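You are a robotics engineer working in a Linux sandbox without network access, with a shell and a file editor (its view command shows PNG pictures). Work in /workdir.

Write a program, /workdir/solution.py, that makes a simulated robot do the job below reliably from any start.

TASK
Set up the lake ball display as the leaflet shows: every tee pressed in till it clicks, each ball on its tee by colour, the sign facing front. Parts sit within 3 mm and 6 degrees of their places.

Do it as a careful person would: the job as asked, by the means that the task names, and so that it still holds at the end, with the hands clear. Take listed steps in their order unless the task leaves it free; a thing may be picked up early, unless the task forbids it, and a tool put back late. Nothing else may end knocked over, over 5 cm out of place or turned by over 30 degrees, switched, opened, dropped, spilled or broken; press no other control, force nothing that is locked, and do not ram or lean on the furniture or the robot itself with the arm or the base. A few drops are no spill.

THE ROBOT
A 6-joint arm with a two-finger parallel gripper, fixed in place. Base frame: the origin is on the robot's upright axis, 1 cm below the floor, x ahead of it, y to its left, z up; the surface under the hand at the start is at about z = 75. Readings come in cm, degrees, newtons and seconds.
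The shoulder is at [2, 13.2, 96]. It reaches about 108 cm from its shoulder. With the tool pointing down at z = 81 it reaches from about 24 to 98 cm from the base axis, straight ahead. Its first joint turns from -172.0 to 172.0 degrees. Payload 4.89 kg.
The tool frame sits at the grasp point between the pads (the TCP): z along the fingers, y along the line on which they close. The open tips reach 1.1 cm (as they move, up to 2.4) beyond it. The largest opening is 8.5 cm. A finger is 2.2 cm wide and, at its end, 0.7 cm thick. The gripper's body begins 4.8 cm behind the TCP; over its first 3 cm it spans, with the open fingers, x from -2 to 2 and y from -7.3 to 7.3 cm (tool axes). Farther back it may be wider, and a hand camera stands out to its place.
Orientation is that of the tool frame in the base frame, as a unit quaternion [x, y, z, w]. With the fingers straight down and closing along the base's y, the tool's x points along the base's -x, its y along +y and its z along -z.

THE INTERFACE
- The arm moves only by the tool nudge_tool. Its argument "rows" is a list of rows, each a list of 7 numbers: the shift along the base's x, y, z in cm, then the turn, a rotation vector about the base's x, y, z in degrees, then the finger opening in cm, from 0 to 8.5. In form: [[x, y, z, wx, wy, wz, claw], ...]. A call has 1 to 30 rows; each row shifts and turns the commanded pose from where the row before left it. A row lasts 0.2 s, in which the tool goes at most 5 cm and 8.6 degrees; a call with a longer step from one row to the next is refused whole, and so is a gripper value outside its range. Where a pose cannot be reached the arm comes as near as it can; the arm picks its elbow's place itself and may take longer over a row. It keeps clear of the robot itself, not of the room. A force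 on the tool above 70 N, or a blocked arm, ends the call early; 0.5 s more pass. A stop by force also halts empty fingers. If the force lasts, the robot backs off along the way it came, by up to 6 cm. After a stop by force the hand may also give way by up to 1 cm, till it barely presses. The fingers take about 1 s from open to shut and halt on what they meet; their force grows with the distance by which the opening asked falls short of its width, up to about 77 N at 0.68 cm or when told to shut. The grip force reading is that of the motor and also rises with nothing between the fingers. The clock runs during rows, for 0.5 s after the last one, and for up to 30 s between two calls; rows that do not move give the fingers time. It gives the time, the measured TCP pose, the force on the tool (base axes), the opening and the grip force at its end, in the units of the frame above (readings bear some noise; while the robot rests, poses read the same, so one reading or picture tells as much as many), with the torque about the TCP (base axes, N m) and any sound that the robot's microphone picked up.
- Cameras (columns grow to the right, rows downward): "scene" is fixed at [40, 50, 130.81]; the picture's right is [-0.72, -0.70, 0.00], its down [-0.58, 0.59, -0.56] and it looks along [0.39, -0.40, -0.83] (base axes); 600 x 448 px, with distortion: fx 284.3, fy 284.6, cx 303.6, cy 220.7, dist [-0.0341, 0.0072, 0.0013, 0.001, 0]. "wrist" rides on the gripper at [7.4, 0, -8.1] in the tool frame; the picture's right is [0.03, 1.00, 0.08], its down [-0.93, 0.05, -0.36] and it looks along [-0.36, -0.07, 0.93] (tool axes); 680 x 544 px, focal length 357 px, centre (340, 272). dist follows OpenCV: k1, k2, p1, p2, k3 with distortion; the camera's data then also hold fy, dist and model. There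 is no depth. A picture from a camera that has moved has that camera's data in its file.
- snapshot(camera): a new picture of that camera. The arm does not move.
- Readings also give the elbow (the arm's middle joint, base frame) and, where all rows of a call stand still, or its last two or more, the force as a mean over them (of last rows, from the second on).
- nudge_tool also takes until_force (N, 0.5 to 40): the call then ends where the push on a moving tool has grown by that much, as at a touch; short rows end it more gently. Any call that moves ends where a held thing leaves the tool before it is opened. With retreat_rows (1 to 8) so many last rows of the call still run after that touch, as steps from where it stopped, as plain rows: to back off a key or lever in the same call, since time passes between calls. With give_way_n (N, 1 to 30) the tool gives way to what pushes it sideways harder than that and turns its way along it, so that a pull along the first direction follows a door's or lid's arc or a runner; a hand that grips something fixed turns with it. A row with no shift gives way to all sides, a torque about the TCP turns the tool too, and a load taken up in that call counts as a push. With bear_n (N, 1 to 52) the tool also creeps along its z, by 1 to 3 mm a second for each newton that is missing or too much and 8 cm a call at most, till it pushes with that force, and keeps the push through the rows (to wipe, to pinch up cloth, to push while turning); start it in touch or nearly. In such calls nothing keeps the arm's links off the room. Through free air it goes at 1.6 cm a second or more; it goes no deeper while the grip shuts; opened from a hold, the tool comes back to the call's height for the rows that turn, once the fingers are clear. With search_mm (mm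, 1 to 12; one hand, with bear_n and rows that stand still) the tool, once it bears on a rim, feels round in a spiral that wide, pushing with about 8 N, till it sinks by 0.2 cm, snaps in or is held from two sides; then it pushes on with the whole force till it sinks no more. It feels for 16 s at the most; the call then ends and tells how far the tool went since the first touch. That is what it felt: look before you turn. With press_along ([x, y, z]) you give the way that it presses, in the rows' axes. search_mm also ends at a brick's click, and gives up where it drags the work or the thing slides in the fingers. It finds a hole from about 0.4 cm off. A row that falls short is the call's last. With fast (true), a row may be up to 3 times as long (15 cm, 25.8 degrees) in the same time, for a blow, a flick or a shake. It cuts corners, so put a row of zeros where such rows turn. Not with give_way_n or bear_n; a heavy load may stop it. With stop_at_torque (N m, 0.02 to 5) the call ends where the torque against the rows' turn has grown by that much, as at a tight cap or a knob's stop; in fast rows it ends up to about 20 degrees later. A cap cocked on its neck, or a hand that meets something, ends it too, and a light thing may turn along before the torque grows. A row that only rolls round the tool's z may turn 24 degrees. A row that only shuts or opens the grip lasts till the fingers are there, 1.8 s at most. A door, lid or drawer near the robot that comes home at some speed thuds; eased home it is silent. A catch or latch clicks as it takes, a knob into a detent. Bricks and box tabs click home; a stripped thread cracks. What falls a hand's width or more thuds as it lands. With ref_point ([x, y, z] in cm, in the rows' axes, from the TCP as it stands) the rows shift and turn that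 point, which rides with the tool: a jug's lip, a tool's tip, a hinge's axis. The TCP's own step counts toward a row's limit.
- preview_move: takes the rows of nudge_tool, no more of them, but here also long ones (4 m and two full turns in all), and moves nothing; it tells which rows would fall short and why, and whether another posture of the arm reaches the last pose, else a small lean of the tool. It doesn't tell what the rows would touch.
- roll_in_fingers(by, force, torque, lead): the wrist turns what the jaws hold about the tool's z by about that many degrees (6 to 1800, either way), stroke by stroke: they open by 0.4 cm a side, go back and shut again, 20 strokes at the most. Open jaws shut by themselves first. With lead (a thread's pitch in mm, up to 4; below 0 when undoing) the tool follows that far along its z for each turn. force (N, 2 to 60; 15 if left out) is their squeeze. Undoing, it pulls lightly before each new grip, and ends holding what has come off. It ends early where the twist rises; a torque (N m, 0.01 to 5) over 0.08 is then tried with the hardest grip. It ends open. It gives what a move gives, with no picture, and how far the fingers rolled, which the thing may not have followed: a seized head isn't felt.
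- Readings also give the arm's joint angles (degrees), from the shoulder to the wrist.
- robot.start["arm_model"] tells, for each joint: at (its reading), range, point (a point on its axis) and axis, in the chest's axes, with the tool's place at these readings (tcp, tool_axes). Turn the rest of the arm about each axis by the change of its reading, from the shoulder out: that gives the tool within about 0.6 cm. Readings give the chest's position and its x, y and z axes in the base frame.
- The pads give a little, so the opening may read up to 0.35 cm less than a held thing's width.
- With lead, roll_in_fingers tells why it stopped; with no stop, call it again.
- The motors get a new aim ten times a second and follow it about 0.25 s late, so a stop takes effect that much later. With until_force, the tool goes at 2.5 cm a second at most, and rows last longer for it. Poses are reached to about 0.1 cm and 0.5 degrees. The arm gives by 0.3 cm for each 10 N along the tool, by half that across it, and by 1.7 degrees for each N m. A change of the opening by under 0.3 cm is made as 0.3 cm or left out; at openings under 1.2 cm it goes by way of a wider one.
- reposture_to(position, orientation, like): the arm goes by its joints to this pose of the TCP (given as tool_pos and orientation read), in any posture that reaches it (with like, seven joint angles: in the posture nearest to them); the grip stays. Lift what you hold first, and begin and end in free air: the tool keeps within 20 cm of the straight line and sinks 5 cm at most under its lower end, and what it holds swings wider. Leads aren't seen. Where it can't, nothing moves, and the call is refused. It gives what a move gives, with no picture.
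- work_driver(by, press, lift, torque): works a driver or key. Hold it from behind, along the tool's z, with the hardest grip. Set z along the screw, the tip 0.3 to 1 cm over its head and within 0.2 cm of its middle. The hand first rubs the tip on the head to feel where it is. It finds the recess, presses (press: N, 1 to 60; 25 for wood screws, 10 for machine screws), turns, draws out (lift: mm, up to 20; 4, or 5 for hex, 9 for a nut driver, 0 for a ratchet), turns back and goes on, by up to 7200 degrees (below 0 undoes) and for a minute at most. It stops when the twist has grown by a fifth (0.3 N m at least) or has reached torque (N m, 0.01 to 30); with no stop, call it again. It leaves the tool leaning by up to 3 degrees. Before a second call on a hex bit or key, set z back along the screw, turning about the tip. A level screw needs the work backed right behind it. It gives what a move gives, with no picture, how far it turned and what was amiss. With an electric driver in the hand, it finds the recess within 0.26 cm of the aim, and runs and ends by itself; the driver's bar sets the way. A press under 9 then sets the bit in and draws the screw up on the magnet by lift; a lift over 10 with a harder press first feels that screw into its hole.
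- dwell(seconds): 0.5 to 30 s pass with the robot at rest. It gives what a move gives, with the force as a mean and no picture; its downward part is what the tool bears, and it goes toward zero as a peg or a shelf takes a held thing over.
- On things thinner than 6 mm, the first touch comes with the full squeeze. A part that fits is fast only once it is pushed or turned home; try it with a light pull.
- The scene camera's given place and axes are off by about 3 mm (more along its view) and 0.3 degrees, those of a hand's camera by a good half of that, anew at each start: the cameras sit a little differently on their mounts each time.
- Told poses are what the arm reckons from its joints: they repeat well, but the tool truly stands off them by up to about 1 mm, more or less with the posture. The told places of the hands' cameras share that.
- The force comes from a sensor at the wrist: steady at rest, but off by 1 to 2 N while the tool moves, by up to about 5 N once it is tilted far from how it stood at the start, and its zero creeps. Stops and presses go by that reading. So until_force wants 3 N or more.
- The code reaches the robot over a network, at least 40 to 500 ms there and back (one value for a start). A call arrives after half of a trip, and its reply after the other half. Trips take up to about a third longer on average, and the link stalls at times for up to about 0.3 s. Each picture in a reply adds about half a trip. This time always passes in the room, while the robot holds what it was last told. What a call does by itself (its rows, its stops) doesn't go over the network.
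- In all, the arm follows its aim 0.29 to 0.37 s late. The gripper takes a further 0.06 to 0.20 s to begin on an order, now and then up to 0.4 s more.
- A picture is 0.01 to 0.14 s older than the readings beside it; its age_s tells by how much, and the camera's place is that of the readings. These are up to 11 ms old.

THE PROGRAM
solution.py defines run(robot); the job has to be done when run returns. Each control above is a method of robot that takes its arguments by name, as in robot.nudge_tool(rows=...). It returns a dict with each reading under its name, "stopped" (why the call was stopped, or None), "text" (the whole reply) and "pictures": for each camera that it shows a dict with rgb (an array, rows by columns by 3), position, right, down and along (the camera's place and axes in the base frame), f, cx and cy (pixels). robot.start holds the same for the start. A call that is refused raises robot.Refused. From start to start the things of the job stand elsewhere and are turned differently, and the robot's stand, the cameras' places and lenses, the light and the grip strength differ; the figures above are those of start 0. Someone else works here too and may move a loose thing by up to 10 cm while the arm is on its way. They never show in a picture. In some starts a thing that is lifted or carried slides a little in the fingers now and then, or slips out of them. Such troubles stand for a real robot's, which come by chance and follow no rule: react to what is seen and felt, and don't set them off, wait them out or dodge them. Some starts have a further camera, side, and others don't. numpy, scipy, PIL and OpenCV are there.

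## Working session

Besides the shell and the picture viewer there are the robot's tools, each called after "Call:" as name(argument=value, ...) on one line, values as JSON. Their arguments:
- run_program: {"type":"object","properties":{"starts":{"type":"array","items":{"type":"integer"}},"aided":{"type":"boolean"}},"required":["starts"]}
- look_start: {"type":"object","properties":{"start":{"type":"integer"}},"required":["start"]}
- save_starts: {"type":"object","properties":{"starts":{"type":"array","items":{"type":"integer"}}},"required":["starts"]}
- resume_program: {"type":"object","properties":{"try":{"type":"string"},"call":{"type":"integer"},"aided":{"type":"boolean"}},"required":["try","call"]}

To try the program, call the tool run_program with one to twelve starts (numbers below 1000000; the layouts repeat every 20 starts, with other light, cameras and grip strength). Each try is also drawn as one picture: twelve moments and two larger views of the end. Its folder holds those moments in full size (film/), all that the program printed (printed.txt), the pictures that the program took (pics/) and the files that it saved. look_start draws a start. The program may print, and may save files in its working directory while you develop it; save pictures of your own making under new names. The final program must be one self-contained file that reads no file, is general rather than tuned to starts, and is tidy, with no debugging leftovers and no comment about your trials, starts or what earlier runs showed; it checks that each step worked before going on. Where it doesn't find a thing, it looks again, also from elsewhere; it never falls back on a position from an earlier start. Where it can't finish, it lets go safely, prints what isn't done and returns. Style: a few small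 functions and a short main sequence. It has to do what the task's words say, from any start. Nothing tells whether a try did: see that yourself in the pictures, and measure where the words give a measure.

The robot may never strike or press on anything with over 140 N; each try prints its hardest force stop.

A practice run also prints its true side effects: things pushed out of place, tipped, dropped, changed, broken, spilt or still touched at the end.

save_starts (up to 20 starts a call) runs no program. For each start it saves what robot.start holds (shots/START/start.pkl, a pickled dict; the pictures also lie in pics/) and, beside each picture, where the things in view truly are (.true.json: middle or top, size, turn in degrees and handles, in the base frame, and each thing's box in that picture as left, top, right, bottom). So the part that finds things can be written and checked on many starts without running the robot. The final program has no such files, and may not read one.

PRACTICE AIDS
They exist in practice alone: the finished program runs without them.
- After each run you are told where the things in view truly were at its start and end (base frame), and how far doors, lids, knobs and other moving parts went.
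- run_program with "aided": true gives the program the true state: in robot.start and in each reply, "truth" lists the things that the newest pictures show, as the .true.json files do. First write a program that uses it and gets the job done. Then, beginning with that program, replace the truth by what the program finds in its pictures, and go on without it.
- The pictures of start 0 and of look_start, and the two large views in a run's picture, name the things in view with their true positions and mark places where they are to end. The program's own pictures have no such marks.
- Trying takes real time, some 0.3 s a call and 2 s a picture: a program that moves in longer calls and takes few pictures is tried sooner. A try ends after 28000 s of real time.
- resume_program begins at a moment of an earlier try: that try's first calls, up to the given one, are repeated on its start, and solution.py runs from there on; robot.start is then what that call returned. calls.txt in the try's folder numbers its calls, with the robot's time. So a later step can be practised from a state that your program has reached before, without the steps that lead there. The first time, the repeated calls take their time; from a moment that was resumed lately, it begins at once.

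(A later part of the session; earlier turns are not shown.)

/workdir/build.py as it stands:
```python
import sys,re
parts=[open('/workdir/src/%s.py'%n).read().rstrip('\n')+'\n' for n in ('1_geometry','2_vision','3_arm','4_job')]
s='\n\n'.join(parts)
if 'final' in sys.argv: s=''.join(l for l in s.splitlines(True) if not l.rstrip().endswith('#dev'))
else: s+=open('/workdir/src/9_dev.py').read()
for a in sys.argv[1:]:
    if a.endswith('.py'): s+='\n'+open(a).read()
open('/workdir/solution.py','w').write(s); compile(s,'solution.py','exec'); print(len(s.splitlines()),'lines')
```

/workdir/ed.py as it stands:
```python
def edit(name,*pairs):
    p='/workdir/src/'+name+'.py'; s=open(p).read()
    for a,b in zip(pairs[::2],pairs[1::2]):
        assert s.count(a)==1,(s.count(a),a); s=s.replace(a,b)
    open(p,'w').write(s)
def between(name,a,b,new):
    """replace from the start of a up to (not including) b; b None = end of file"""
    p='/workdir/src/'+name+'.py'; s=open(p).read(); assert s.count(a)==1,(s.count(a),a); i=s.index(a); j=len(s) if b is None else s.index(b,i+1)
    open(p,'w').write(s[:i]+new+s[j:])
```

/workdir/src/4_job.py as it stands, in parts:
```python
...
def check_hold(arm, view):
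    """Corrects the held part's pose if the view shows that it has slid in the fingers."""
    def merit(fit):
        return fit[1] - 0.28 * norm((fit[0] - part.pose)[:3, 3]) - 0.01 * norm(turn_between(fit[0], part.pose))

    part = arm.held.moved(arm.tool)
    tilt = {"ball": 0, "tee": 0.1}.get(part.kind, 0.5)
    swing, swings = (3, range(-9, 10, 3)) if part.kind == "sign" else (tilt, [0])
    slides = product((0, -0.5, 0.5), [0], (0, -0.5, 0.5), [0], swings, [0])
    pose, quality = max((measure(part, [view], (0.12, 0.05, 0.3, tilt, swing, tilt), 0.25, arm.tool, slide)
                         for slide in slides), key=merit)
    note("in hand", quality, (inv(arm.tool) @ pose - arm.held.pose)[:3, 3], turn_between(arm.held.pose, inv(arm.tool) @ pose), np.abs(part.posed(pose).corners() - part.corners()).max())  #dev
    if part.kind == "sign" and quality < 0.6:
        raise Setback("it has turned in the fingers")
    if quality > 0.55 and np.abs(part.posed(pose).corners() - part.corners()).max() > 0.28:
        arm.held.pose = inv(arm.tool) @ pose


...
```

Call:
run_program(starts=[0,1,2,3,4,6,8,9], aided=true)

```text
start 0: the program ran to its end; ended at 416 s after 188 calls; force stops 0; side effects: none; picture: runs/025_start0/film.png
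truly, at the start (base frame, cm): display base middle [69.7, 15.9, 76.8], turned -115.0 degrees; long step middle [76.9, -13.7, 76.0], turned -141.0 degrees; tall step middle [64.7, -4.4, 77.1], turned 168.0 degrees; sample ball middle [70.6, 51.1, 77.7], turned -64.0 degrees; sample ball middle [79.4, 48.1, 77.7], turned -39.0 degrees; sample ball middle [76.4, 39.3, 77.7], turned -14.0 degrees; sample ball middle [73.5, 45.2, 77.7], turned 11.0 degrees; sample ball middle [82.3, 42.2, 77.7], turned 36.0 degrees; sample ball middle [76.5, 54.0, 77.7], turned 61.0 degrees; sign post middle [55.6, -20.7, 75.7], turned -126.0 degrees; sign post middle [74.8, -32.6, 75.7], turned -63.0 degrees; price sign middle [47.9, -3.4, 76.5], turned 59.0 degrees; castle tee middle [56.2, 51.5, 77.3], turned -63.0 degrees; castle tee middle [55.9, 47.6, 77.3], turned -95.0 degrees; castle tee middle [55.6, 43.6, 77.3], turned 147.0 degrees; castle tee middle [60.4, 51.2, 77.3], turned 4.0 degrees
truly, at the end (base frame, cm): display base middle [69.7, 15.9, 76.8], turned -115.0 degrees; long step middle [68.1, 16.6, 78.3], turned -115.0 degrees; tall step middle [73.1, 14.3, 79.4], turned -115.0 degrees; sample ball middle [70.6, 51.1, 77.7], turned -64.0 degrees; sample ball middle [79.4, 48.1, 77.7], turned -39.0 degrees; sample ball middle [76.4, 39.3, 77.7], turned -14.0 degrees; sample ball middle [73.5, 45.2, 77.7], turned 11.0 degrees; sample ball middle [82.3, 42.2, 77.7], turned 36.0 degrees; sample ball middle [76.5, 54.0, 77.7], turned 61.0 degrees; sign post middle [73.6, 5.2, 83.0], turned 65.0 degrees; sign post middle [80.5, 19.7, 83.0], turned 65.0 degrees; price sign middle [77.1, 12.5, 90.7], turned -115.0 degrees; castle tee middle [56.2, 51.5, 77.3], turned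 -63.0 degrees; castle tee middle [55.9, 47.6, 77.3], turned -95.0 degrees; castle tee middle [55.6, 43.6, 77.3], turned 147.0 degrees; castle tee middle [60.4, 51.2, 77.3], turned 4.0 degrees
The display is set up.

start 1: the program ran to its end; ended at 515 s after 187 calls; force stops 0; side effects: none; picture: runs/025_start1/film.png
truly, at the start (base frame, cm): display base middle [47.5, 12.1, 75.8], turned -4.0 degrees; long step middle [59.6, -14.7, 75.0], turned -139.0 degrees; tall step middle [28.8, -11.6, 76.0], turned -127.0 degrees; sample ball middle [55.0, 47.2, 76.7], turned -101.0 degrees; sample ball middle [60.2, 39.5, 76.7], turned -76.0 degrees; sample ball middle [52.6, 34.2, 76.7], turned -51.0 degrees; sample ball middle [53.8, 40.7, 76.7], turned -26.0 degrees; sample ball middle [59.0, 33.0, 76.7], turned -1.0 degrees; sample ball middle [61.5, 45.9, 76.7], turned 24.0 degrees; sign post middle [51.6, -27.4, 74.7], turned -76.0 degrees; sign post middle [48.5, -34.2, 74.7], turned -83.0 degrees; price sign middle [41.2, -13.1, 75.3], turned -73.0 degrees; castle tee middle [39.2, 44.3, 76.3], turned -135.0 degrees; castle tee middle [36.3, 41.4, 76.3], turned 140.0 degrees; castle tee middle [33.4, 38.5, 76.3], turned -135.0 degrees; castle tee middle [42.2, 41.2, 76.3], turned 115.0 degrees
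truly, at the end (base frame, cm): display base middle [47.5, 12.1, 75.8], turned -4.0 degrees; long step middle [47.4, 10.4, 77.3], turned -4.0 degrees; tall step middle [30.3, -5.8, 76.4], turned -38.0 degrees; sample ball middle [55.0, 47.2, 76.7], turned -101.0 degrees; sample ball middle [60.2, 39.5, 76.7], turned -76.0 degrees; sample ball middle [52.6, 34.2, 76.7], turned -51.0 degrees; sample ball middle [53.8, 40.7, 76.7], turned -26.0 degrees; sample ball middle [59.0, 33.0, 76.7], turned -1.0 degrees; sample ball middle [61.5, 45.9, 76.7], turned 24.0 degrees; sign post middle [51.6, -27.4, 74.7], turned -76.0 degrees; sign post middle [48.5, -34.2, 74.7], turned -83.0 degrees; price sign middle [41.3, -13.1, 75.3], turned -74.0 degrees; castle tee middle [39.2, 44.3, 76.3], turned -135.0 degrees; castle tee middle [36.3, 41.4, 76.3], turned 140.0 degrees; castle tee middle [33.4, 38.5, 76.3], turned -135.0 degrees; castle tee middle [42.2, 41.2, 76.3], turned 115.0 degrees
Not done: tall step 1 is not in place; post 1 is not in place; post 2 is not in place; sign 1 is not in place; stopped because it is not to be seen

start 2: the program ran to its end; ended at 453 s after 181 calls; force stops 0; side effects: none; picture: runs/025_start2/film.png
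truly, at the start (base frame, cm): display base middle [51.9, 20.5, 76.9], turned -89.0 degrees; long step middle [32.3, 13.7, 76.1], turned -84.0 degrees; tall step middle [52.9, 0.3, 77.2], turned 177.0 degrees; sample ball middle [43.6, 56.3, 77.9], turned -80.0 degrees; sample ball middle [51.3, 51.0, 77.9], turned -55.0 degrees; sample ball middle [46.0, 43.3, 77.9], turned -30.0 degrees; sample ball middle [44.8, 49.8, 77.9], turned -5.0 degrees; sample ball middle [52.5, 44.5, 77.9], turned 20.0 degrees; sample ball middle [50.1, 57.5, 77.9], turned 45.0 degrees; sign post middle [62.7, -12.0, 75.8], turned -72.0 degrees; sign post middle [56.7, -6.8, 75.8], turned -63.0 degrees; price sign middle [39.8, -9.7, 76.5], turned 66.0 degrees; castle tee middle [31.3, 51.7, 77.4], turned -121.0 degrees; castle tee middle [31.2, 47.5, 77.4], turned -86.0 degrees; castle tee middle [31.2, 43.3, 77.4], turned -62.0 degrees; castle tee middle [35.7, 51.6, 77.4], turned -54.0 degrees
truly, at the end (base frame, cm): display base middle [51.9, 20.5, 76.9], turned -89.0 degrees; long step middle [50.1, 20.4, 78.5], turned -89.0 degrees; tall step middle [52.2, 3.2, 77.6], turned 179.0 degrees; sample ball middle [43.6, 56.3, 77.9], turned -80.0 degrees; sample ball middle [51.3, 51.0, 77.9], turned -55.0 degrees; sample ball middle [46.0, 43.3, 77.9], turned -30.0 degrees; sample ball middle [44.8, 49.8, 77.9], turned -5.0 degrees; sample ball middle [52.5, 44.5, 77.9], turned 20.0 degrees; sample ball middle [50.1, 57.5, 77.9], turned 45.0 degrees; sign post middle [62.7, -12.0, 75.8], turned -72.0 degrees; sign post middle [56.7, -6.8, 75.8], turned -63.0 degrees; price sign middle [39.8, -9.7, 76.5], turned 66.0 degrees; castle tee middle [31.3, 51.7, 77.4], turned -121.0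 degrees; castle tee middle [31.2, 47.5, 77.4], turned -86.0 degrees; castle tee middle [31.2, 43.3, 77.4], turned -62.0 degrees; castle tee middle [35.7, 51.6, 77.4], turned -54.0 degrees
Not done: tall step 1 is not in place; post 1 is not in place; post 2 is not in place; sign 1 is not in place; stopped because it is not to be seen

start 3: the program ran to its end; ended at 523 s after 224 calls; force stops 0; side effects: none; picture: runs/025_start3/film.png
truly, at the start (base frame, cm): display base middle [64.5, 18.9, 76.7], turned -11.0 degrees; long step middle [82.7, -0.6, 75.9], turned 55.0 degrees; tall step middle [68.7, -5.9, 76.9], turned -65.0 degrees; sample ball middle [58.3, 52.1, 77.6], turned -50.0 degrees; sample ball middle [67.1, 50.3, 77.6], turned -30.0 degrees; sample ball middle [65.6, 41.5, 77.6], turned -11.0 degrees; sample ball middle [62.0, 46.8, 77.6], turned 20.0 degrees; sample ball middle [70.7, 45.1, 77.6], turned 46.0 degrees; sample ball middle [63.4, 55.6, 77.6], turned 69.0 degrees; sign post middle [78.7, -16.4, 75.6], turned -70.0 degrees; sign post middle [81.9, -24.6, 75.6], turned -84.0 degrees; price sign middle [54.8, -10.2, 76.2], turned 49.0 degrees; castle tee middle [40.9, 44.9, 77.2], turned 116.0 degrees; castle tee middle [43.1, 41.5, 77.2], turned -39.0 degrees; castle tee middle [45.3, 38.1, 77.2], turned 32.0 degrees; castle tee middle [44.4, 47.2, 77.2], turned 110.0 degrees
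truly, at the end (base frame, cm): display base middle [55.1, 18.3, 76.7], turned -15.0 degrees; long step middle [54.6, 16.6, 78.2], turned 165.0 degrees; tall step middle [56.1, 22.0, 79.2], turned -14.0 degrees; sample ball middle [58.3, 52.1, 77.6], turned -50.0 degrees; sample ball middle [67.1, 50.3, 77.6], turned -30.0 degrees; sample ball middle [65.6, 41.5, 77.6], turned -11.0 degrees; sample ball middle [62.0, 46.8, 77.6], turned 20.0 degrees; sample ball middle [70.7, 45.1, 77.6], turned 46.0 degrees; sample ball middle [63.4, 55.6, 77.6], turned 69.0 degrees; sign post middle [65.2, 24.3, 83.0], turned -15.0 degrees; sign post middle [49.2, 28.4, 83.0], turned -15.0 degrees; price sign middle [57.3, 26.3, 90.8], turned -15.0 degrees; castle tee middle [40.9, 44.9, 77.2], turned 116.0 degrees; castle tee middle [43.1, 41.5, 77.2], turned -39.0 degrees; castle tee middle [45.3, 38.1, 77.2], turned 32.0 degrees; castle tee middle [44.4, 47.2, 77.2], turned 110.0 degrees
The display is set up.

start 4: the program ran to its end; ended at 438 s after 191 calls; force stops 0; side effects: none; picture: runs/025_start4/film.png
truly, at the start (base frame, cm): display base middle [54.6, 24.7, 76.1], turned 21.0 degrees; long step middle [83.8, -1.2, 75.3], turned -178.0 degrees; tall step middle [75.5, 20.1, 76.4], turned 96.0 degrees; sample ball middle [64.5, 60.2, 76.9], turned -73.0 degrees; sample ball middle [72.4, 55.5, 76.9], turned -50.0 degrees; sample ball middle [67.9, 47.5, 76.9], turned -26.0 degrees; sample ball middle [66.2, 53.8, 76.9], turned 0.0 degrees; sample ball middle [74.1, 49.2, 76.9], turned 23.0 degrees; sample ball middle [70.8, 61.8, 76.9], turned 52.0 degrees; sign post middle [71.3, -13.5, 75.1], turned -80.0 degrees; sign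 post middle [75.3, -19.4, 75.1], turned -89.0 degrees; price sign middle [49.8, -10.5, 75.7], turned 76.0 degrees; castle tee middle [40.1, 50.9, 76.6], turned 48.0 degrees; castle tee middle [38.6, 45.8, 76.6], turned 44.0 degrees; castle tee middle [41.2, 43.2, 76.6], turned -82.0 degrees; castle tee middle [44.1, 51.5, 76.6], turned -44.0 degrees
truly, at the end (base frame, cm): display base middle [54.6, 24.7, 76.1], turned 21.0 degrees; long step middle [55.2, 23.2, 77.6], turned -159.0 degrees; tall step middle [53.2, 28.1, 78.6], turned 21.0 degrees; sample ball middle [64.5, 60.2, 76.9], turned -73.0 degrees; sample ball middle [72.4, 55.5, 76.9], turned -50.0 degrees; sample ball middle [67.9, 47.5, 76.9], turned -26.0 degrees; sample ball middle [66.2, 53.8, 76.9], turned 0.0 degrees; sample ball middle [74.1, 49.2, 76.9], turned 23.0 degrees; sample ball middle [70.8, 61.8, 76.9], turned 52.0 degrees; sign post middle [59.0, 35.0, 82.1], turned -159.0 degrees; sign post middle [44.4, 29.2, 82.1], turned 21.0 degrees; price sign middle [51.8, 32.1, 89.6], turned 21.0 degrees; castle tee middle [40.1, 50.9, 76.6], turned 48.0 degrees; castle tee middle [38.6, 45.8, 76.6], turned 44.0 degrees; castle tee middle [41.2, 43.2, 76.6], turned -82.0 degrees; castle tee middle [44.1, 51.5, 76.6], turned -44.0 degrees
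The display is set up.

start 6: the program ran to its end; ended at 560 s after 229 calls; force stops 0; side effects: none; picture: runs/025_start6/film.png
truly, at the start (base frame, cm): display base middle [54.1, 22.8, 76.3], turned -81.0 degrees; long step middle [63.0, -1.6, 75.4], turned -83.0 degrees; tall step middle [70.6, 8.0, 76.5], turned -99.0 degrees; sample ball middle [60.8, 56.3, 77.2], turned -88.0 degrees; sample ball middle [67.6, 49.9, 77.2], turned -63.0 degrees; sample ball middle [61.2, 43.1, 77.2], turned -38.0 degrees; sample ball middle [61.0, 49.7, 77.2], turned -13.0 degrees; sample ball middle [67.8, 43.3, 77.2], turned 12.0 degrees; sample ball middle [67.4, 56.5, 77.2], turned 37.0 degrees; sign post middle [63.3, -17.0, 75.1], turned -91.0 degrees; sign post middle [74.8, -25.0, 75.1], turned -56.0 degrees; price sign middle [48.5, -4.8, 75.8], turned 56.0 degrees; castle tee middle [46.7, 54.0, 76.8], turned 115.0 degrees; castle tee middle [45.8, 49.9, 76.8], turned 47.0 degrees; castle tee middle [44.8, 45.8, 76.8], turned -103.0 degrees; castle tee middle [51.0, 53.0, 76.8], turned 84.0 degrees
truly, at the end (base frame, cm): display base middle [54.1, 22.8, 76.3], turned -81.0 degrees; long step middle [52.3, 22.5, 77.8], turned -81.0 degrees; tall step middle [58.1, 23.4, 78.9], turned -81.0 degrees; sample ball middle [60.8, 56.3, 77.2], turned -88.0 degrees; sample ball middle [67.6, 49.9, 77.2], turned -63.0 degrees; sample ball middle [61.2, 43.1, 77.2], turned -38.0 degrees; sample ball middle [61.0, 49.7, 77.2], turned -13.0 degrees; sample ball middle [67.8, 43.3, 77.2], turned 12.0 degrees; sample ball middle [67.4, 56.5, 77.2], turned 37.0 degrees; sign post middle [63.9, 15.7, 82.8], turned 99.0 degrees; sign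 post middle [61.3, 32.5, 82.8], turned 100.0 degrees; price sign middle [62.6, 24.1, 90.8], turned -81.0 degrees; castle tee middle [46.7, 54.0, 76.8], turned 115.0 degrees; castle tee middle [45.8, 49.9, 76.8], turned 47.0 degrees; castle tee middle [44.8, 45.8, 76.8], turned -103.0 degrees; castle tee middle [51.0, 53.0, 76.8], turned 84.0 degrees
The display is set up.

start 8: the program ran to its end; ended at 478 s after 208 calls; force stops 0; side effects: none; picture: runs/025_start8/film.png
truly, at the start (base frame, cm): display base middle [45.3, 12.3, 76.2], turned -170.0 degrees; long step middle [69.3, -14.2, 75.4], turned -170.0 degrees; tall step middle [53.3, -7.7, 76.4], turned 29.0 degrees; sample ball middle [55.0, 52.5, 77.1], turned -101.0 degrees; sample ball middle [60.2, 44.8, 77.1], turned -76.0 degrees; sample ball middle [52.4, 39.6, 77.1], turned -52.0 degrees; sample ball middle [53.7, 46.1, 77.1], turned -26.0 degrees; sample ball middle [58.9, 38.3, 77.1], turned -1.0 degrees; sample ball middle [61.5, 51.2, 77.1], turned 24.0 degrees; sign post middle [51.1, -14.8, 75.1], turned -71.0 degrees; sign post middle [53.1, -24.6, 75.1], turned -106.0 degrees; price sign middle [36.1, -14.8, 75.8], turned 98.0 degrees; leaflet middle [79.2, 17.9, 87.7], turned -84.0 degrees
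truly, at the end (base frame, cm): display base middle [45.3, 12.3, 76.2], turned -170.0 degrees; long step middle [45.0, 14.0, 77.7], turned 10.0 degrees; tall step middle [46.0, 8.6, 78.7], turned 10.0 degrees; sample ball middle [55.0, 52.5, 77.1], turned -101.0 degrees; sample ball middle [60.2, 44.8, 77.1], turned -76.0 degrees; sample ball middle [52.4, 39.6, 77.1], turned -52.0 degrees; sample ball middle [53.7, 46.1, 77.1], turned -26.0 degrees; sample ball middle [58.9, 38.3, 77.1], turned -1.0 degrees; sample ball middle [61.5, 51.2, 77.1], turned 24.0 degrees; sign post middle [38.9, 3.0, 82.3], turned 10.0 degrees; sign post middle [54.6, 5.8, 82.3], turned -170.0 degrees; price sign middle [46.6, 4.4, 89.8], turned -170.0 degrees; castle tee middle [40.1, 31.1, 76.7], turned -140.0 degrees; tee block middle [37.7, 34.8, 75.3], turned -84.0 degrees; ball board middle [57.0, 45.4, 75.0], turned -101.0 degrees; leaflet middle [79.2, 17.9, 87.7], turned -84.0 degrees
The display is set up.

start 9: the program ran to its end; ended at 408 s after 187 calls; force stops 0; side effects: none; picture: runs/025_start9/film.png
truly, at the start (base frame, cm): display base middle [72.6, 19.1, 75.7], turned -17.0 degrees; long step middle [69.1, -9.3, 74.9], turned -102.0 degrees; tall step middle [82.1, -13.0, 76.0], turned 24.0 degrees; sample ball middle [77.7, 50.6, 76.7], turned -98.0 degrees; sample ball middle [83.0, 43.2, 76.7], turned -73.0 degrees; sample ball middle [75.9, 37.7, 76.7], turned -50.0 degrees; sample ball middle [76.8, 44.1, 76.7], turned -23.0 degrees; sample ball middle [82.0, 36.7, 76.7], turned 2.0 degrees; sample ball middle [83.9, 49.7, 76.7], turned 26.0 degrees; sign post middle [57.5, -18.0, 74.6], turned -112.0 degrees; sign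 post middle [58.2, -25.9, 74.6], turned -104.0 degrees; price sign middle [51.3, 0.1, 75.3], turned 66.0 degrees; castle tee middle [64.1, 51.1, 76.2], turned 124.0 degrees; castle tee middle [62.6, 44.7, 76.2], turned -72.0 degrees; castle tee middle [60.6, 41.1, 76.2], turned -167.0 degrees; castle tee middle [68.3, 46.3, 76.2], turned -118.0 degrees
truly, at the end (base frame, cm): display base middle [72.6, 19.1, 75.7], turned -17.0 degrees; long step middle [72.0, 17.4, 77.2], turned 163.0 degrees; tall step middle [73.7, 22.8, 78.3], turned -18.0 degrees; sample ball middle [77.7, 50.6, 76.7], turned -98.0 degrees; sample ball middle [83.0, 43.2, 76.7], turned -73.0 degrees; sample ball middle [75.9, 37.7, 76.7], turned -50.0 degrees; sample ball middle [76.8, 44.1, 76.7], turned -23.0 degrees; sample ball middle [82.0, 36.7, 76.7], turned 2.0 degrees; sample ball middle [83.9, 49.7, 76.7], turned 26.0 degrees; sign post middle [82.9, 24.7, 82.1], turned 163.0 degrees; sign post middle [67.1, 29.5, 82.1], turned -17.0 degrees; price sign middle [75.0, 27.1, 89.9], turned -17.0 degrees; castle tee middle [64.1, 51.1, 76.2], turned 124.0 degrees; castle tee middle [62.6, 44.7, 76.2], turned -72.0 degrees; castle tee middle [60.6, 41.1, 76.2], turned -167.0 degrees; castle tee middle [68.3, 46.3, 76.2], turned -118.0 degrees
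The display is set up.
```

```bash
cd /workdir && python rep.py 025 | grep -v "tall step', 0) it is not to be" | cut -c1-170
```

```text
025_start0 grip 74 lo0 lo1 ta0 ta1 po1 po1 si0 si1c [188] cpu 47.91
     [28] SETBACK fit ('long step', 0) dropped on purpose 2
     [66] SETBACK fit ('tall step', 0) dropped on purpose 0
     [144] !! heard: thud
     [144] SETBACK fit ('sign', 0) dropped on purpose 2
025_start1 grip 22 lo0 lo1 ta0 [187] cpu 111.08
     [28] !! heard: thud
     [28] SETBACK fit ('long step', 0) dropped on purpose 3
     [67] !! heard: thud
     [67] SETBACK fit ('tall step', 0) dropped on purpose 3
025_start2 grip 41 lo0 lo1 ta0 [181] cpu 75.83
     [27] SETBACK fit ('long step', 0) dropped on purpose 1
     [58] check ('long step', 0) [(0.49, ([ 0.01, -0.,0.04]))]
     [65] !! heard: thud
     [65] SETBACK fit ('tall step', 0) dropped on purpose 2
025_start3 grip 19 lo0 lo2 ta0 ta1 po1 po1 si0 si11c [224] cpu 58.52
     [27] SETBACK fit ('long step', 0) dropped on purpose 1
     [68] SETBACK fit ('tall step', 0) dropped on purpose 1
     [122] check ('post', 0) [(0.91, ([-0.17, -0.19,0.04])), (0.86, ([-0.15,0.02,0.])), (0.9, ([-0.,0.2 ,0.04]))]
     [151] SETBACK fit ('sign', 0) dropped on purpose 0
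     [180] in hand 0.8 [-0.07 -0.07  0.16] [0.21 0.64 0.01] 0.3 si
025_start4 grip 79 lo0 lo1 ta0 ta1 po1 po1 si0 si1c [191] cpu 55.46
     [27] SETBACK fit ('long step', 0) dropped on purpose 1
     [64] SETBACK fit ('tall step', 0) dropped on purpose 3
     [118] check ('post', 0) [(0.91, ([ 0., -0.15,0.05])), (0.56, ([-0.05,0.18,0.02])), (0.87, ([ 0.02, -0.01, -0.]))]
     [147] SETBACK fit ('sign', 0) dropped on purpose 1
025_start6 grip 50 lo0 lo1 ta0 ta1 po1 po1 si0 si11cc [229] cpu 51.32
     [27] SETBACK fit ('long step', 0) dropped on purpose 0
     [65] SETBACK fit ('tall step', 0) dropped on purpose 3
     [142] SETBACK fit ('sign', 0) dropped on purpose 0
     [171] in hand 0.83 [0.08 0.03 0.32] [-0.05  0.64  0.04] 0.45 si
025_start8 grip 72 lo0 lo1 ta0 ta0 ta1 po1 po1 si0 si1c [208] cpu 52.88
     [28] SETBACK fit ('long step', 0) dropped on purpose 1
     [53] in hand 0.83 [-0.03  0.01  0.55] [ 0.07 -0.25  0.16] 0.59 lo
     [66] SETBACK fit ('tall step', 0) dropped on purpose 3
     [88] !! stopped in row 6: the held thing left the tool; the commanded pose is now the measured one
     [88] SETBACK fit ('tall step', 0) it slipped out of the fingers
     [166] !! heard: thud
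     [166] SETBACK fit ('sign', 0) dropped on purpose 2
025_start9 grip 50 lo0 lo1 ta0 ta2 po1 po1 si0 si1c [187] cpu 46.38
     [27] SETBACK fit ('long step', 0) dropped on purpose 0
     [65] SETBACK fit ('tall step', 0) dropped on purpose 3
     [145] !! heard: thud
     [145] SETBACK fit ('sign', 0) dropped on purpose 3
```

```bash
cd /workdir && cat > e.py <<'E'
from ed import *
edit('4_job','''    swing, swings = (3, range(-9, 10, 3)) if part.kind == "sign" else (tilt, [0])
''','''    swing, swings, doubt = (3, range(-9, 10, 3), 0.5) if part.kind == "sign" else (tilt, [0], 0.28)
''','''.max() > 0.28:
        arm.held''','''.max() > doubt:
        arm.held''')
E
python e.py; python build.py
```

```text
1595 lines
```

Call:
run_program(starts=[502,503,504,507,508,509,510,511,513,518,533,547], aided=true)

```text
start 502: the program ran to its end; ended at 712 s after 332 calls; force stops 0; side effects: none; picture: runs/026_start502/film.png
truly, at the start (base frame, cm): display base middle [51.9, 20.5, 76.9], turned -89.0 degrees; long step middle [32.3, 13.7, 76.1], turned -84.0 degrees; tall step middle [52.9, 0.3, 77.2], turned 177.0 degrees; sample ball middle [43.6, 56.3, 77.9], turned -80.0 degrees; sample ball middle [51.3, 51.0, 77.9], turned -55.0 degrees; sample ball middle [46.0, 43.3, 77.9], turned -30.0 degrees; sample ball middle [44.8, 49.8, 77.9], turned -5.0 degrees; sample ball middle [52.5, 44.5, 77.9], turned 20.0 degrees; sample ball middle [50.1, 57.5, 77.9], turned 45.0 degrees; sign post middle [62.7, -12.0, 75.8], turned -72.0 degrees; sign post middle [56.7, -6.8, 75.8], turned -63.0 degrees; price sign middle [39.8, -9.7, 76.5], turned 66.0 degrees; castle tee middle [31.3, 51.7, 77.4], turned -121.0 degrees; castle tee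 middle [31.2, 47.5, 77.4], turned -86.0 degrees; castle tee middle [31.2, 43.3, 77.4], turned -62.0 degrees; castle tee middle [35.7, 51.6, 77.4], turned -54.0 degrees
truly, at the end (base frame, cm): display base middle [52.0, 20.4, 76.9], turned -89.0 degrees; long step middle [50.2, 20.3, 78.5], turned -88.0 degrees; tall step middle [55.9, 20.5, 79.6], turned -89.0 degrees; sample ball middle [44.7, 12.2, 82.0], turned -98.0 degrees; sample ball middle [44.5, 20.2, 82.0], turned -72.0 degrees; sample ball middle [44.3, 28.2, 82.0], turned -103.0 degrees; sample ball middle [50.1, 24.3, 84.2], turned -66.0 degrees; sample ball middle [50.3, 16.4, 84.2], turned -4.0 degrees; sample ball middle [55.9, 20.5, 86.4], turned -89.0 degrees; sign post middle [60.7, 12.2, 83.4], turned 91.0 degrees; sign post middle [60.4, 29.1, 83.4], turned 91.0 degrees; price sign middle [60.5, 20.5, 91.5], turned -89.0 degrees; castle tee middle [55.9, 20.5, 82.2], turned -163.0 degrees; castle tee middle [50.3, 16.4, 80.0], turned -127.0 degrees; castle tee middle [44.5, 20.2, 77.8], turned -91.0 degrees; castle tee middle [50.1, 24.3, 80.0], turned 8.0 degrees
The display is set up.

start 503: the program ran to its end; ended at 682 s after 332 calls; force stops 0; side effects: none; picture: runs/026_start503/film.png
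truly, at the start (base frame, cm): display base middle [64.5, 18.9, 76.7], turned -11.0 degrees; long step middle [82.7, -0.6, 75.9], turned 55.0 degrees; tall step middle [68.7, -5.9, 76.9], turned -65.0 degrees; sample ball middle [58.3, 52.1, 77.6], turned -50.0 degrees; sample ball middle [67.1, 50.3, 77.6], turned -30.0 degrees; sample ball middle [65.6, 41.5, 77.6], turned -11.0 degrees; sample ball middle [62.0, 46.8, 77.6], turned 20.0 degrees; sample ball middle [70.7, 45.1, 77.6], turned 46.0 degrees; sample ball middle [63.4, 55.6, 77.6], turned 69.0 degrees; sign post middle [78.7, -16.4, 75.6], turned -70.0 degrees; sign post middle [81.9, -24.6, 75.6], turned -84.0 degrees; price sign middle [54.8, -10.2, 76.2], turned 49.0 degrees; castle tee middle [40.9, 44.9, 77.2], turned 116.0 degrees; castle tee middle [43.1, 41.5, 77.2], turned -39.0 degrees; castle tee middle [45.3, 38.1, 77.2], turned 32.0 degrees; castle tee middle [44.4, 47.2, 77.2], turned 110.0 degrees
truly, at the end (base frame, cm): display base middle [64.6, 18.9, 76.7], turned -11.0 degrees; long step middle [64.2, 17.2, 78.2], turned 169.0 degrees; tall step middle [65.3, 22.7, 79.2], turned -12.0 degrees; sample ball middle [55.6, 13.3, 81.6], turned -107.0 degrees; sample ball middle [63.1, 11.8, 81.6], turned -61.0 degrees; sample ball middle [70.7, 10.3, 81.6], turned -22.0 degrees; sample ball middle [60.4, 17.9, 83.7], turned -76.0 degrees; sample ball middle [68.0, 16.4, 83.7], turned 66.0 degrees; sample ball middle [65.3, 22.7, 85.8], turned -3.0 degrees; sign post middle [74.3, 25.4, 83.0], turned 169.0 degrees; sign post middle [58.1, 28.6, 83.0], turned -11.0 degrees; price sign middle [66.1, 27.0, 90.8], turned -11.0 degrees; castle tee middle [60.4, 17.9, 79.7], turned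 -66.0 degrees; castle tee middle [68.0, 16.4, 79.7], turned 50.0 degrees; castle tee middle [65.3, 22.7, 81.8], turned 83.0 degrees; castle tee middle [70.7, 10.3, 77.6], turned 104.0 degrees
The display is set up.

start 504: the program ran to its end; ended at 627 s after 323 calls; force stops 0; side effects: none; picture: runs/026_start504/film.png
truly, at the start (base frame, cm): display base middle [54.6, 24.7, 76.1], turned 21.0 degrees; long step middle [83.8, -1.2, 75.3], turned -178.0 degrees; tall step middle [75.5, 20.1, 76.4], turned 96.0 degrees; sample ball middle [64.5, 60.2, 76.9], turned -73.0 degrees; sample ball middle [72.4, 55.5, 76.9], turned -50.0 degrees; sample ball middle [67.9, 47.5, 76.9], turned -26.0 degrees; sample ball middle [66.2, 53.8, 76.9], turned 0.0 degrees; sample ball middle [74.1, 49.2, 76.9], turned 23.0 degrees; sample ball middle [70.8, 61.8, 76.9], turned 52.0 degrees; sign post middle [71.3, -13.5, 75.1], turned -80.0 degrees; sign post middle [75.3, -19.4, 75.1], turned -89.0 degrees; price sign middle [49.8, -10.5, 75.7], turned 76.0 degrees; castle tee middle [40.1, 50.9, 76.6], turned 48.0 degrees; castle tee middle [38.6, 45.8, 76.6], turned 44.0 degrees; castle tee middle [41.2, 43.2, 76.6], turned -82.0 degrees; castle tee middle [44.1, 51.5, 76.6], turned -44.0 degrees
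truly, at the end (base frame, cm): display base middle [54.6, 24.7, 76.1], turned 21.0 degrees; long step middle [55.1, 23.2, 77.6], turned -159.0 degrees; tall step middle [53.2, 28.2, 78.6], turned 21.0 degrees; sample ball middle [64.0, 21.0, 80.8], turned -105.0 degrees; sample ball middle [57.1, 18.3, 80.8], turned -68.0 degrees; sample ball middle [50.2, 15.6, 80.8], turned -79.0 degrees; sample ball middle [51.7, 21.9, 82.8], turned -63.0 degrees; sample ball middle [58.6, 24.6, 82.8], turned 15.0 degrees; sample ball middle [53.2, 28.2, 84.8], turned 74.0 degrees; sign post middle [59.0, 35.0, 82.1], turned 21.0 degrees; sign post middle [44.3, 29.2, 82.1], turned -159.0 degrees; price sign middle [51.7, 32.2, 89.6], turned 22.0 degrees; castle tee middle [53.2, 28.2, 81.0], turned 23.0 degrees; castle tee middle [51.7, 21.9, 79.0], turned 5.0 degrees; castle tee middle [50.2, 15.6, 77.0], turned -136.0 degrees; castle tee middle [58.6, 24.6, 79.0], turned -52.0 degrees
The display is set up.

start 507: the program ran to its end; ended at 868 s after 402 calls; force stops 0; side effects: none; picture: runs/026_start507/film.png
truly, at the start (base frame, cm): display base middle [52.1, 19.0, 76.6], turned 99.0 degrees; long step middle [57.2, -6.1, 75.8], turned -13.0 degrees; tall step middle [31.3, 15.3, 76.9], turned 131.0 degrees; sample ball middle [42.8, 50.0, 77.5], turned -50.0 degrees; sample ball middle [51.8, 49.0, 77.5], turned -25.0 degrees; sample ball middle [51.2, 39.9, 77.5], turned 0.0 degrees; sample ball middle [47.0, 45.0, 77.5], turned 25.0 degrees; sample ball middle [56.0, 43.9, 77.5], turned 50.0 degrees; sample ball middle [47.5, 54.0, 77.5], turned 75.0 degrees; sign post middle [63.9, -16.1, 75.6], turned -53.0 degrees; sign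 post middle [48.3, -21.6, 75.6], turned -38.0 degrees; price sign middle [35.4, -3.8, 76.4], turned 99.0 degrees; castle tee middle [24.1, 49.5, 77.1], turned -54.0 degrees; castle tee middle [26.5, 46.4, 77.1], turned -53.0 degrees; castle tee middle [28.8, 43.3, 77.1], turned -112.0 degrees; castle tee middle [27.4, 51.9, 77.1], turned -53.0 degrees
truly, at the end (base frame, cm): display base middle [52.1, 19.0, 76.6], turned 99.0 degrees; long step middle [53.8, 19.3, 78.1], turned 99.0 degrees; tall step middle [48.5, 18.4, 79.1], turned 99.0 degrees; sample ball middle [59.0, 20.2, 81.3], turned -39.0 degrees; sample ball middle [57.8, 27.5, 81.3], turned -46.0 degrees; sample ball middle [60.2, 12.9, 81.3], turned 55.0 degrees; sample ball middle [54.4, 15.6, 83.3], turned 64.0 degrees; sample ball middle [53.2, 22.9, 83.3], turned -76.0 degrees; sample ball middle [48.5, 18.4, 85.4], turned -153.0 degrees; sign post middle [43.0, 25.5, 82.6], turned -81.0 degrees; sign post middle [45.6, 9.9, 82.6], turned -81.0 degrees; price sign middle [44.3, 17.7, 90.1], turned 100.0 degrees; castle tee middle [53.2, 22.9, 79.5], turned -14.0 degrees; castle tee middle [59.0, 20.2, 77.5], turned -103.0 degrees; castle tee middle [54.4, 15.6, 79.5], turned 151.0 degrees; castle tee middle [57.8, 27.5, 77.5], turned -27.0 degrees
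The display is set up.

start 508: the program ran to its end; ended at 618 s after 329 calls; force stops 0; side effects: none; picture: runs/026_start508/film.png
truly, at the start (base frame, cm): display base middle [45.3, 12.3, 76.2], turned -170.0 degrees; long step middle [69.3, -14.2, 75.4], turned -170.0 degrees; tall step middle [53.3, -7.7, 76.4], turned 29.0 degrees; sample ball middle [55.0, 52.5, 77.1], turned -101.0 degrees; sample ball middle [60.2, 44.8, 77.1], turned -76.0 degrees; sample ball middle [52.4, 39.6, 77.1], turned -52.0 degrees; sample ball middle [53.7, 46.1, 77.1], turned -26.0 degrees; sample ball middle [58.9, 38.3, 77.1], turned -1.0 degrees; sample ball middle [61.5, 51.2, 77.1], turned 24.0 degrees; sign post middle [51.1, -14.8, 75.1], turned -71.0 degrees; sign post middle [53.1, -24.6, 75.1], turned -106.0 degrees; price sign middle [36.1, -14.8, 75.8], turned 98.0 degrees; castle tee middle [35.2, 38.5, 76.7], turned -84.0 degrees; castle tee middle [35.6, 34.6, 76.7], turned 74.0 degrees; castle tee middle [36.0, 30.7, 76.7], turned -84.0 degrees; castle tee middle [39.3, 39.0, 76.7], turned 84.0 degrees
truly, at the end (base frame, cm): display base middle [45.3, 12.3, 76.2], turned -170.0 degrees; long step middle [45.0, 14.0, 77.7], turned -170.0 degrees; tall step middle [46.0, 8.6, 78.7], turned 10.0 degrees; sample ball middle [44.1, 19.2, 80.9], turned -120.0 degrees; sample ball middle [36.7, 17.9, 80.9], turned -81.0 degrees; sample ball middle [51.4, 20.5, 80.9], turned -117.0 degrees; sample ball middle [48.7, 14.7, 83.0], turned -57.0 degrees; sample ball middle [41.3, 13.3, 83.0], turned -3.0 degrees; sample ball middle [46.0, 8.6, 85.1], turned 5.0 degrees; sign post middle [38.9, 3.0, 82.3], turned 10.0 degrees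; sign post middle [54.6, 5.8, 82.3], turned -170.0 degrees; price sign middle [46.7, 4.4, 89.8], turned -170.0 degrees; castle tee middle [36.7, 17.9, 77.1], turned -109.0 degrees; castle tee middle [44.1, 19.2, 77.1], turned 52.0 degrees; castle tee middle [41.3, 13.3, 79.1], turned 34.0 degrees; castle tee middle [46.0, 8.6, 81.2], turned 149.0 degrees
The display is set up.

start 509: the program ran to its end; ended at 636 s after 328 calls; force stops 0; side effects: none; picture: runs/026_start509/film.png
truly, at the start (base frame, cm): display base middle [72.6, 19.1, 75.7], turned -17.0 degrees; long step middle [69.1, -9.3, 74.9], turned -102.0 degrees; tall step middle [82.1, -13.0, 76.0], turned 24.0 degrees; sample ball middle [77.7, 50.6, 76.7], turned -98.0 degrees; sample ball middle [83.0, 43.2, 76.7], turned -73.0 degrees; sample ball middle [75.9, 37.7, 76.7], turned -50.0 degrees; sample ball middle [76.8, 44.1, 76.7], turned -23.0 degrees; sample ball middle [82.0, 36.7, 76.7], turned 2.0 degrees; sample ball middle [83.9, 49.7, 76.7], turned 26.0 degrees; sign post middle [57.5, -18.0, 74.6], turned -112.0 degrees; sign post middle [58.2, -25.9, 74.6], turned -104.0 degrees; price sign middle [51.3, 0.1, 75.3], turned 66.0 degrees; castle tee middle [64.1, 51.1, 76.2], turned 124.0 degrees; castle tee middle [62.6, 44.7, 76.2], turned -72.0 degrees; castle tee middle [60.6, 41.1, 76.2], turned -167.0 degrees; castle tee middle [68.3, 46.3, 76.2], turned -118.0 degrees
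truly, at the end (base frame, cm): display base middle [72.6, 19.1, 75.7], turned -17.0 degrees; long step middle [72.0, 17.4, 77.2], turned -18.0 degrees; tall step middle [73.7, 22.9, 78.3], turned -17.0 degrees; sample ball middle [77.8, 9.8, 80.6], turned -116.0 degrees; sample ball middle [70.4, 12.1, 80.6], turned -90.0 degrees; sample ball middle [62.9, 14.4, 80.6], turned -127.0 degrees; sample ball middle [68.3, 18.6, 82.8], turned -86.0 degrees; sample ball middle [75.7, 16.3, 82.8], turned -15.0 degrees; sample ball middle [73.7, 22.9, 84.9], turned 69.0 degrees; sign post middle [83.0, 24.7, 82.1], turned 163.0 degrees; sign post middle [67.1, 29.5, 82.1], turned 163.0 degrees; price sign middle [75.0, 27.1, 89.9], turned -17.0 degrees; castle tee middle [77.8, 9.8, 76.6], turned 151.0 degrees; castle tee middle [62.9, 14.4, 76.6], turned -90.0 degrees; castle tee middle [70.4, 12.1, 76.6], turned 161.0 degrees; castle tee middle [75.7, 16.3, 78.7], turned -136.0 degrees
The display is set up.

start 510: the program ran to its end; ended at 900 s after 355 calls; force stops 0; side effects: none; picture: runs/026_start510/film.png
truly, at the start (base frame, cm): display base middle [52.6, 14.9, 76.9], turned -109.0 degrees; long step middle [53.7, -11.3, 76.0], turned -84.0 degrees; tall step middle [28.7, 13.0, 77.1], turned 106.0 degrees; sample ball middle [45.5, 49.7, 77.7], turned -90.0 degrees; sample ball middle [52.1, 43.3, 77.7], turned -65.0 degrees; sample ball middle [45.6, 36.8, 77.7], turned -39.0 degrees; sample ball middle [45.6, 43.3, 77.7], turned -15.0 degrees; sample ball middle [52.1, 36.9, 77.7], turned 11.0 degrees; sample ball middle [52.0, 49.8, 77.7], turned 35.0 degrees; sign post middle [62.0, -22.6, 75.8], turned -88.0 degrees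; sign post middle [62.5, -28.1, 75.8], turned -84.0 degrees; price sign middle [35.7, -13.2, 76.4], turned -82.0 degrees; castle tee middle [28.0, 45.5, 77.3], turned 18.0 degrees; castle tee middle [26.5, 41.8, 77.3], turned -165.0 degrees; castle tee middle [25.1, 38.0, 77.3], turned 148.0 degrees; castle tee middle [34.1, 40.0, 75.6], turned 126.0 degrees
truly, at the end (base frame, cm): display base middle [52.6, 14.9, 76.9], turned -109.0 degrees; long step middle [51.0, 15.4, 78.3], turned -109.0 degrees; tall step middle [56.2, 13.7, 79.4], turned 71.0 degrees; sample ball middle [43.4, 10.0, 81.6], turned -107.0 degrees; sample ball middle [45.8, 17.2, 81.6], turned -69.0 degrees; sample ball middle [48.3, 24.4, 81.7], turned -118.0 degrees; sample ball middle [49.8, 11.8, 83.7], turned -48.0 degrees; sample ball middle [52.2, 19.0, 83.7], turned -60.0 degrees; sample ball middle [56.2, 13.7, 85.8], turned -29.0 degrees; sign post middle [57.8, 4.6, 83.0], turned 71.0 degrees; sign post middle [63.0, 19.9, 83.0], turned 71.0 degrees; price sign middle [60.3, 12.2, 90.7], turned -109.0 degrees; leaflet middle [78.9, 13.0, 88.3], turned -90.0 degrees; sign rest middle [36.0, -13.1, 75.6], turned -62.0 degrees
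The display is set up.

start 511: the program ran to its end; ended at 664 s after 331 calls; force stops 0; side effects: none; picture: runs/026_start511/film.png
truly, at the start (base frame, cm): display base middle [63.5, 8.7, 76.3], turned -144.0 degrees; long step middle [72.9, -18.9, 75.5], turned -88.0 degrees; tall step middle [62.9, -22.6, 76.6], turned 101.0 degrees; sample ball middle [67.9, 42.5, 77.3], turned -75.0 degrees; sample ball middle [76.0, 37.9, 77.3], turned -50.0 degrees; sample ball middle [71.4, 29.8, 77.3], turned -25.0 degrees; sample ball middle [69.7, 36.2, 77.3], turned 0.0 degrees; sample ball middle [77.8, 31.5, 77.3], turned 25.0 degrees; sample ball middle [74.3, 44.3, 77.3], turned 50.0 degrees; sign post middle [73.4, -35.7, 75.2], turned -110.0 degrees; sign post middle [67.1, -42.1, 75.2], turned -116.0 degrees; price sign middle [52.2, -21.6, 75.9], turned -106.0 degrees; castle tee middle [54.4, 35.4, 76.8], turned 164.0 degrees; castle tee middle [48.7, 38.0, 75.0], turned 94.0 degrees; castle tee middle [54.3, 27.2, 76.8], turned -91.0 degrees; castle tee middle [58.7, 35.3, 76.8], turned -97.0 degrees
truly, at the end (base frame, cm): display base middle [63.5, 8.7, 76.3], turned -144.0 degrees; long step middle [62.5, 10.2, 77.9], turned -145.0 degrees; tall step middle [65.8, 5.6, 78.9], turned -144.0 degrees; sample ball middle [59.3, 14.7, 81.3], turned -85.0 degrees; sample ball middle [52.9, 10.2, 81.3], turned -44.0 degrees; sample ball middle [65.6, 19.3, 81.3], turned -79.0 degrees; sample ball middle [65.7, 12.4, 83.4], turned -39.0 degrees; sample ball middle [59.3, 7.9, 83.4], turned 16.0 degrees; sample ball middle [65.8, 5.6, 85.6], turned 26.0 degrees; sign post middle [61.7, -2.9, 82.7], turned -144.0 degrees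; sign post middle [75.2, 6.7, 82.7], turned 36.0 degrees; price sign middle [68.5, 2.0, 90.6], turned -144.0 degrees; castle tee middle [59.3, 14.7, 77.2], turned 109.0 degrees; castle tee middle [65.7, 12.4, 79.4], turned -115.0 degrees; castle tee middle [59.3, 7.9, 79.4], turned -122.0 degrees; castle tee middle [65.8, 5.6, 81.5], turned -16.0 degrees
The display is set up.

start 513: the program ran to its end; ended at 917 s after 424 calls; force stops 0; side effects: none; picture: runs/026_start513/film.png
truly, at the start (base frame, cm): display base middle [61.3, 19.8, 75.1], turned 176.0 degrees; long step middle [76.3, -29.9, 74.2], turned 157.0 degrees; tall step middle [67.0, -4.0, 75.3], turned 109.0 degrees; sample ball middle [61.4, 56.2, 76.0], turned -94.0 degrees; sample ball middle [67.6, 49.5, 76.0], turned -68.0 degrees; sample ball middle [60.8, 43.4, 76.0], turned -42.0 degrees; sample ball middle [61.1, 49.8, 76.0], turned -18.0 degrees; sample ball middle [67.3, 43.0, 76.0], turned 8.0 degrees; sample ball middle [67.9, 55.9, 76.0], turned 32.0 degrees; sign post middle [66.8, -11.2, 74.0], turned -72.0 degrees; sign post middle [74.8, -16.6, 74.0], turned -97.0 degrees; price sign middle [53.6, -9.7, 74.6], turned -70.0 degrees; castle tee middle [45.0, 52.1, 73.8], turned -127.0 degrees; castle tee middle [40.6, 42.5, 75.5], turned -172.0 degrees; castle tee middle [41.0, 38.5, 75.5], turned 96.0 degrees; castle tee middle [44.5, 46.8, 75.5], turned 2.0 degrees
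truly, at the end (base frame, cm): display base middle [61.3, 19.8, 75.1], turned 176.0 degrees; long step middle [61.4, 21.5, 76.5], turned 177.0 degrees; tall step middle [61.1, 16.0, 77.6], turned 176.0 degrees; sample ball middle [54.2, 27.4, 79.9], turned -97.0 degrees; sample ball middle [61.8, 26.9, 79.9], turned -71.0 degrees; sample ball middle [69.4, 26.4, 79.9], turned -93.0 degrees; sample ball middle [57.6, 21.7, 81.9], turned -37.0 degrees; sample ball middle [65.2, 21.3, 81.9], turned -55.0 degrees; sample ball middle [61.1, 16.0, 84.0], turned -2.0 degrees; sign post middle [68.9, 11.1, 81.2], turned -4.0 degrees; sign post middle [52.8, 12.1, 81.2], turned 176.0 degrees; price sign middle [60.9, 11.6, 88.9], turned 177.0 degrees; castle tee middle [54.2, 27.4, 75.9], turned 113.0 degrees; castle tee middle [61.1, 16.0, 80.1], turned 154.0 degrees; castle tee middle [61.8, 26.9, 75.9], turned -91.0 degrees; castle tee middle [65.2, 21.3, 78.0], turned -99.0 degrees
The display is set up.

start 518: the program ran to its end; ended at 614 s after 311 calls; force stops 0; side effects: none; picture: runs/026_start518/film.png
truly, at the start (base frame, cm): display base middle [57.5, 16.2, 75.8], turned -11.0 degrees; long step middle [69.0, -19.1, 75.0], turned 103.0 degrees; tall step middle [37.5, -12.4, 76.1], turned -119.0 degrees; sample ball middle [76.8, 44.9, 76.7], turned -103.0 degrees; sample ball middle [81.8, 37.0, 76.7], turned -78.0 degrees; sample ball middle [73.8, 32.0, 76.7], turned -53.0 degrees; sample ball middle [75.3, 38.5, 76.7], turned -28.0 degrees; sample ball middle [80.3, 30.5, 76.7], turned -3.0 degrees; sample ball middle [83.3, 43.4, 76.7], turned 22.0 degrees; sign post middle [45.4, -27.1, 74.8], turned -99.0 degrees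; sign post middle [59.8, -36.8, 74.8], turned -94.0 degrees; price sign middle [51.5, -13.6, 75.5], turned -110.0 degrees; castle tee middle [64.6, 44.3, 76.3], turned -141.0 degrees; castle tee middle [62.0, 41.4, 76.3], turned 12.0 degrees; castle tee middle [59.3, 38.5, 76.3], turned 32.0 degrees; castle tee middle [67.7, 41.5, 76.3], turned 157.0 degrees
truly, at the end (base frame, cm): display base middle [57.6, 16.2, 75.8], turned -11.0 degrees; long step middle [57.2, 14.6, 77.3], turned 168.0 degrees; tall step middle [58.3, 19.9, 78.3], turned -11.0 degrees; sample ball middle [63.5, 7.8, 80.6], turned -115.0 degrees; sample ball middle [56.1, 9.3, 80.6], turned -91.0 degrees; sample ball middle [48.7, 10.8, 80.6], turned -111.0 degrees; sample ball middle [53.5, 15.3, 82.7], turned -85.0 degrees; sample ball middle [60.9, 13.8, 82.7], turned -15.0 degrees; sample ball middle [58.3, 19.9, 84.7], turned 40.0 degrees; sign post middle [51.3, 25.8, 82.0], turned -12.0 degrees; sign post middle [67.1, 22.6, 82.0], turned -12.0 degrees; price sign middle [59.2, 24.2, 89.6], turned -11.0 degrees; castle tee middle [56.1, 9.3, 76.7], turned -167.0 degrees; castle tee middle [58.3, 19.9, 80.8], turned 1.0 degrees; castle tee middle [63.5, 7.8, 76.7], turned 6.0 degrees; castle tee middle [60.9, 13.8, 78.8], turned 131.0 degrees
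truly, parts that move: cash box lid turns from 0 (shut) to 105 (open) degrees: -0 at the start, -0 to -0 on the way, -0 at the end
The display is set up.

start 533: the program ran to its end; ended at 721 s after 355 calls; force stops 0; side effects: none; picture: runs/026_start533/film.png
truly, at the start (base frame, cm): display base middle [61.3, 19.8, 75.1], turned 176.0 degrees; long step middle [76.3, -30.0, 74.2], turned 156.0 degrees; tall step middle [67.0, -4.0, 75.3], turned 109.0 degrees; sample ball middle [61.4, 56.2, 76.0], turned -94.0 degrees; sample ball middle [67.6, 49.5, 76.0], turned -68.0 degrees; sample ball middle [60.8, 43.3, 76.0], turned -42.0 degrees; sample ball middle [61.1, 49.8, 76.0], turned -18.0 degrees; sample ball middle [67.3, 43.0, 76.0], turned 8.0 degrees; sample ball middle [67.9, 55.9, 76.0], turned 32.0 degrees; sign post middle [66.8, -11.2, 74.0], turned -72.0 degrees; sign post middle [74.8, -16.6, 74.0], turned -97.0 degrees; price sign middle [53.6, -9.7, 74.6], turned -70.0 degrees; castle tee middle [44.9, 52.2, 73.8], turned -127.0 degrees; castle tee middle [40.7, 42.5, 75.5], turned -172.0 degrees; castle tee middle [41.0, 38.5, 75.5], turned 96.0 degrees; castle tee middle [44.5, 46.8, 75.5], turned 2.0 degrees
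truly, at the end (base frame, cm): display base middle [61.3, 19.8, 75.1], turned 176.0 degrees; long step middle [61.4, 21.5, 76.5], turned 176.0 degrees; tall step middle [61.1, 16.0, 77.6], turned 176.0 degrees; sample ball middle [61.8, 26.9, 79.9], turned -112.0 degrees; sample ball middle [69.4, 26.4, 79.9], turned -132.0 degrees; sample ball middle [54.2, 27.4, 79.9], turned -45.0 degrees; sample ball middle [65.2, 21.2, 81.9], turned -67.0 degrees; sample ball middle [57.6, 21.7, 81.9], turned -9.0 degrees; sample ball middle [61.1, 16.0, 84.0], turned -1.0 degrees; sign post middle [68.9, 11.1, 81.2], turned -3.0 degrees; sign post middle [52.7, 12.1, 81.2], turned 176.0 degrees; price sign middle [60.8, 11.6, 88.9], turned 176.0 degrees; castle tee middle [54.2, 27.4, 75.9], turned 114.0 degrees; castle tee middle [65.2, 21.2, 78.0], turned 78.0 degrees; castle tee middle [57.6, 21.7, 78.0], turned -16.0 degrees; castle tee middle [61.8, 26.9, 75.9], turned -97.0 degrees
The display is set up.

start 547: the program ran to its end; ended at 743 s after 341 calls; force stops 0; side effects: none; picture: runs/026_start547/film.png
truly, at the start (base frame, cm): display base middle [52.1, 19.0, 76.6], turned 99.0 degrees; long step middle [57.2, -6.1, 75.8], turned -13.0 degrees; tall step middle [31.3, 15.3, 76.9], turned 131.0 degrees; sample ball middle [42.8, 50.0, 77.5], turned -50.0 degrees; sample ball middle [51.8, 49.0, 77.5], turned -25.0 degrees; sample ball middle [51.2, 39.9, 77.5], turned 0.0 degrees; sample ball middle [47.0, 45.0, 77.5], turned 25.0 degrees; sample ball middle [56.0, 43.9, 77.5], turned 50.0 degrees; sample ball middle [47.5, 54.0, 77.5], turned 75.0 degrees; sign post middle [63.9, -16.1, 75.6], turned -53.0 degrees;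 sign post middle [48.3, -21.6, 75.6], turned -38.0 degrees; price sign middle [35.4, -3.8, 76.4], turned 99.0 degrees; castle tee middle [24.1, 49.5, 77.1], turned -54.0 degrees; castle tee middle [26.5, 46.4, 77.1], turned -53.0 degrees; castle tee middle [28.8, 43.3, 77.1], turned -112.0 degrees; castle tee middle [27.4, 51.9, 77.1], turned -53.0 degrees
truly, at the end (base frame, cm): display base middle [52.1, 19.0, 76.6], turned 99.0 degrees; long step middle [53.8, 19.3, 78.1], turned 99.0 degrees; tall step middle [48.5, 18.4, 79.1], turned 99.0 degrees; sample ball middle [59.0, 20.1, 81.3], turned -88.0 degrees; sample ball middle [57.8, 27.4, 81.3], turned -46.0 degrees; sample ball middle [60.2, 12.8, 81.3], turned 99.0 degrees; sample ball middle [54.4, 15.6, 83.3], turned 49.0 degrees; sample ball middle [53.2, 22.9, 83.3], turned -74.0 degrees; sample ball middle [48.5, 18.4, 85.4], turned 101.0 degrees; sign post middle [43.0, 25.4, 82.6], turned -81.0 degrees; sign post middle [45.6, 10.0, 82.6], turned -81.0 degrees; price sign middle [44.3, 17.7, 90.1], turned 99.0 degrees; castle tee middle [57.8, 27.4, 77.5], turned -106.0 degrees; castle tee middle [59.0, 20.1, 77.5], turned -161.0 degrees; castle tee middle [54.4, 15.6, 79.5], turned 167.0 degrees; castle tee middle [60.2, 12.8, 77.5], turned -102.0 degrees
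The display is set up.
```

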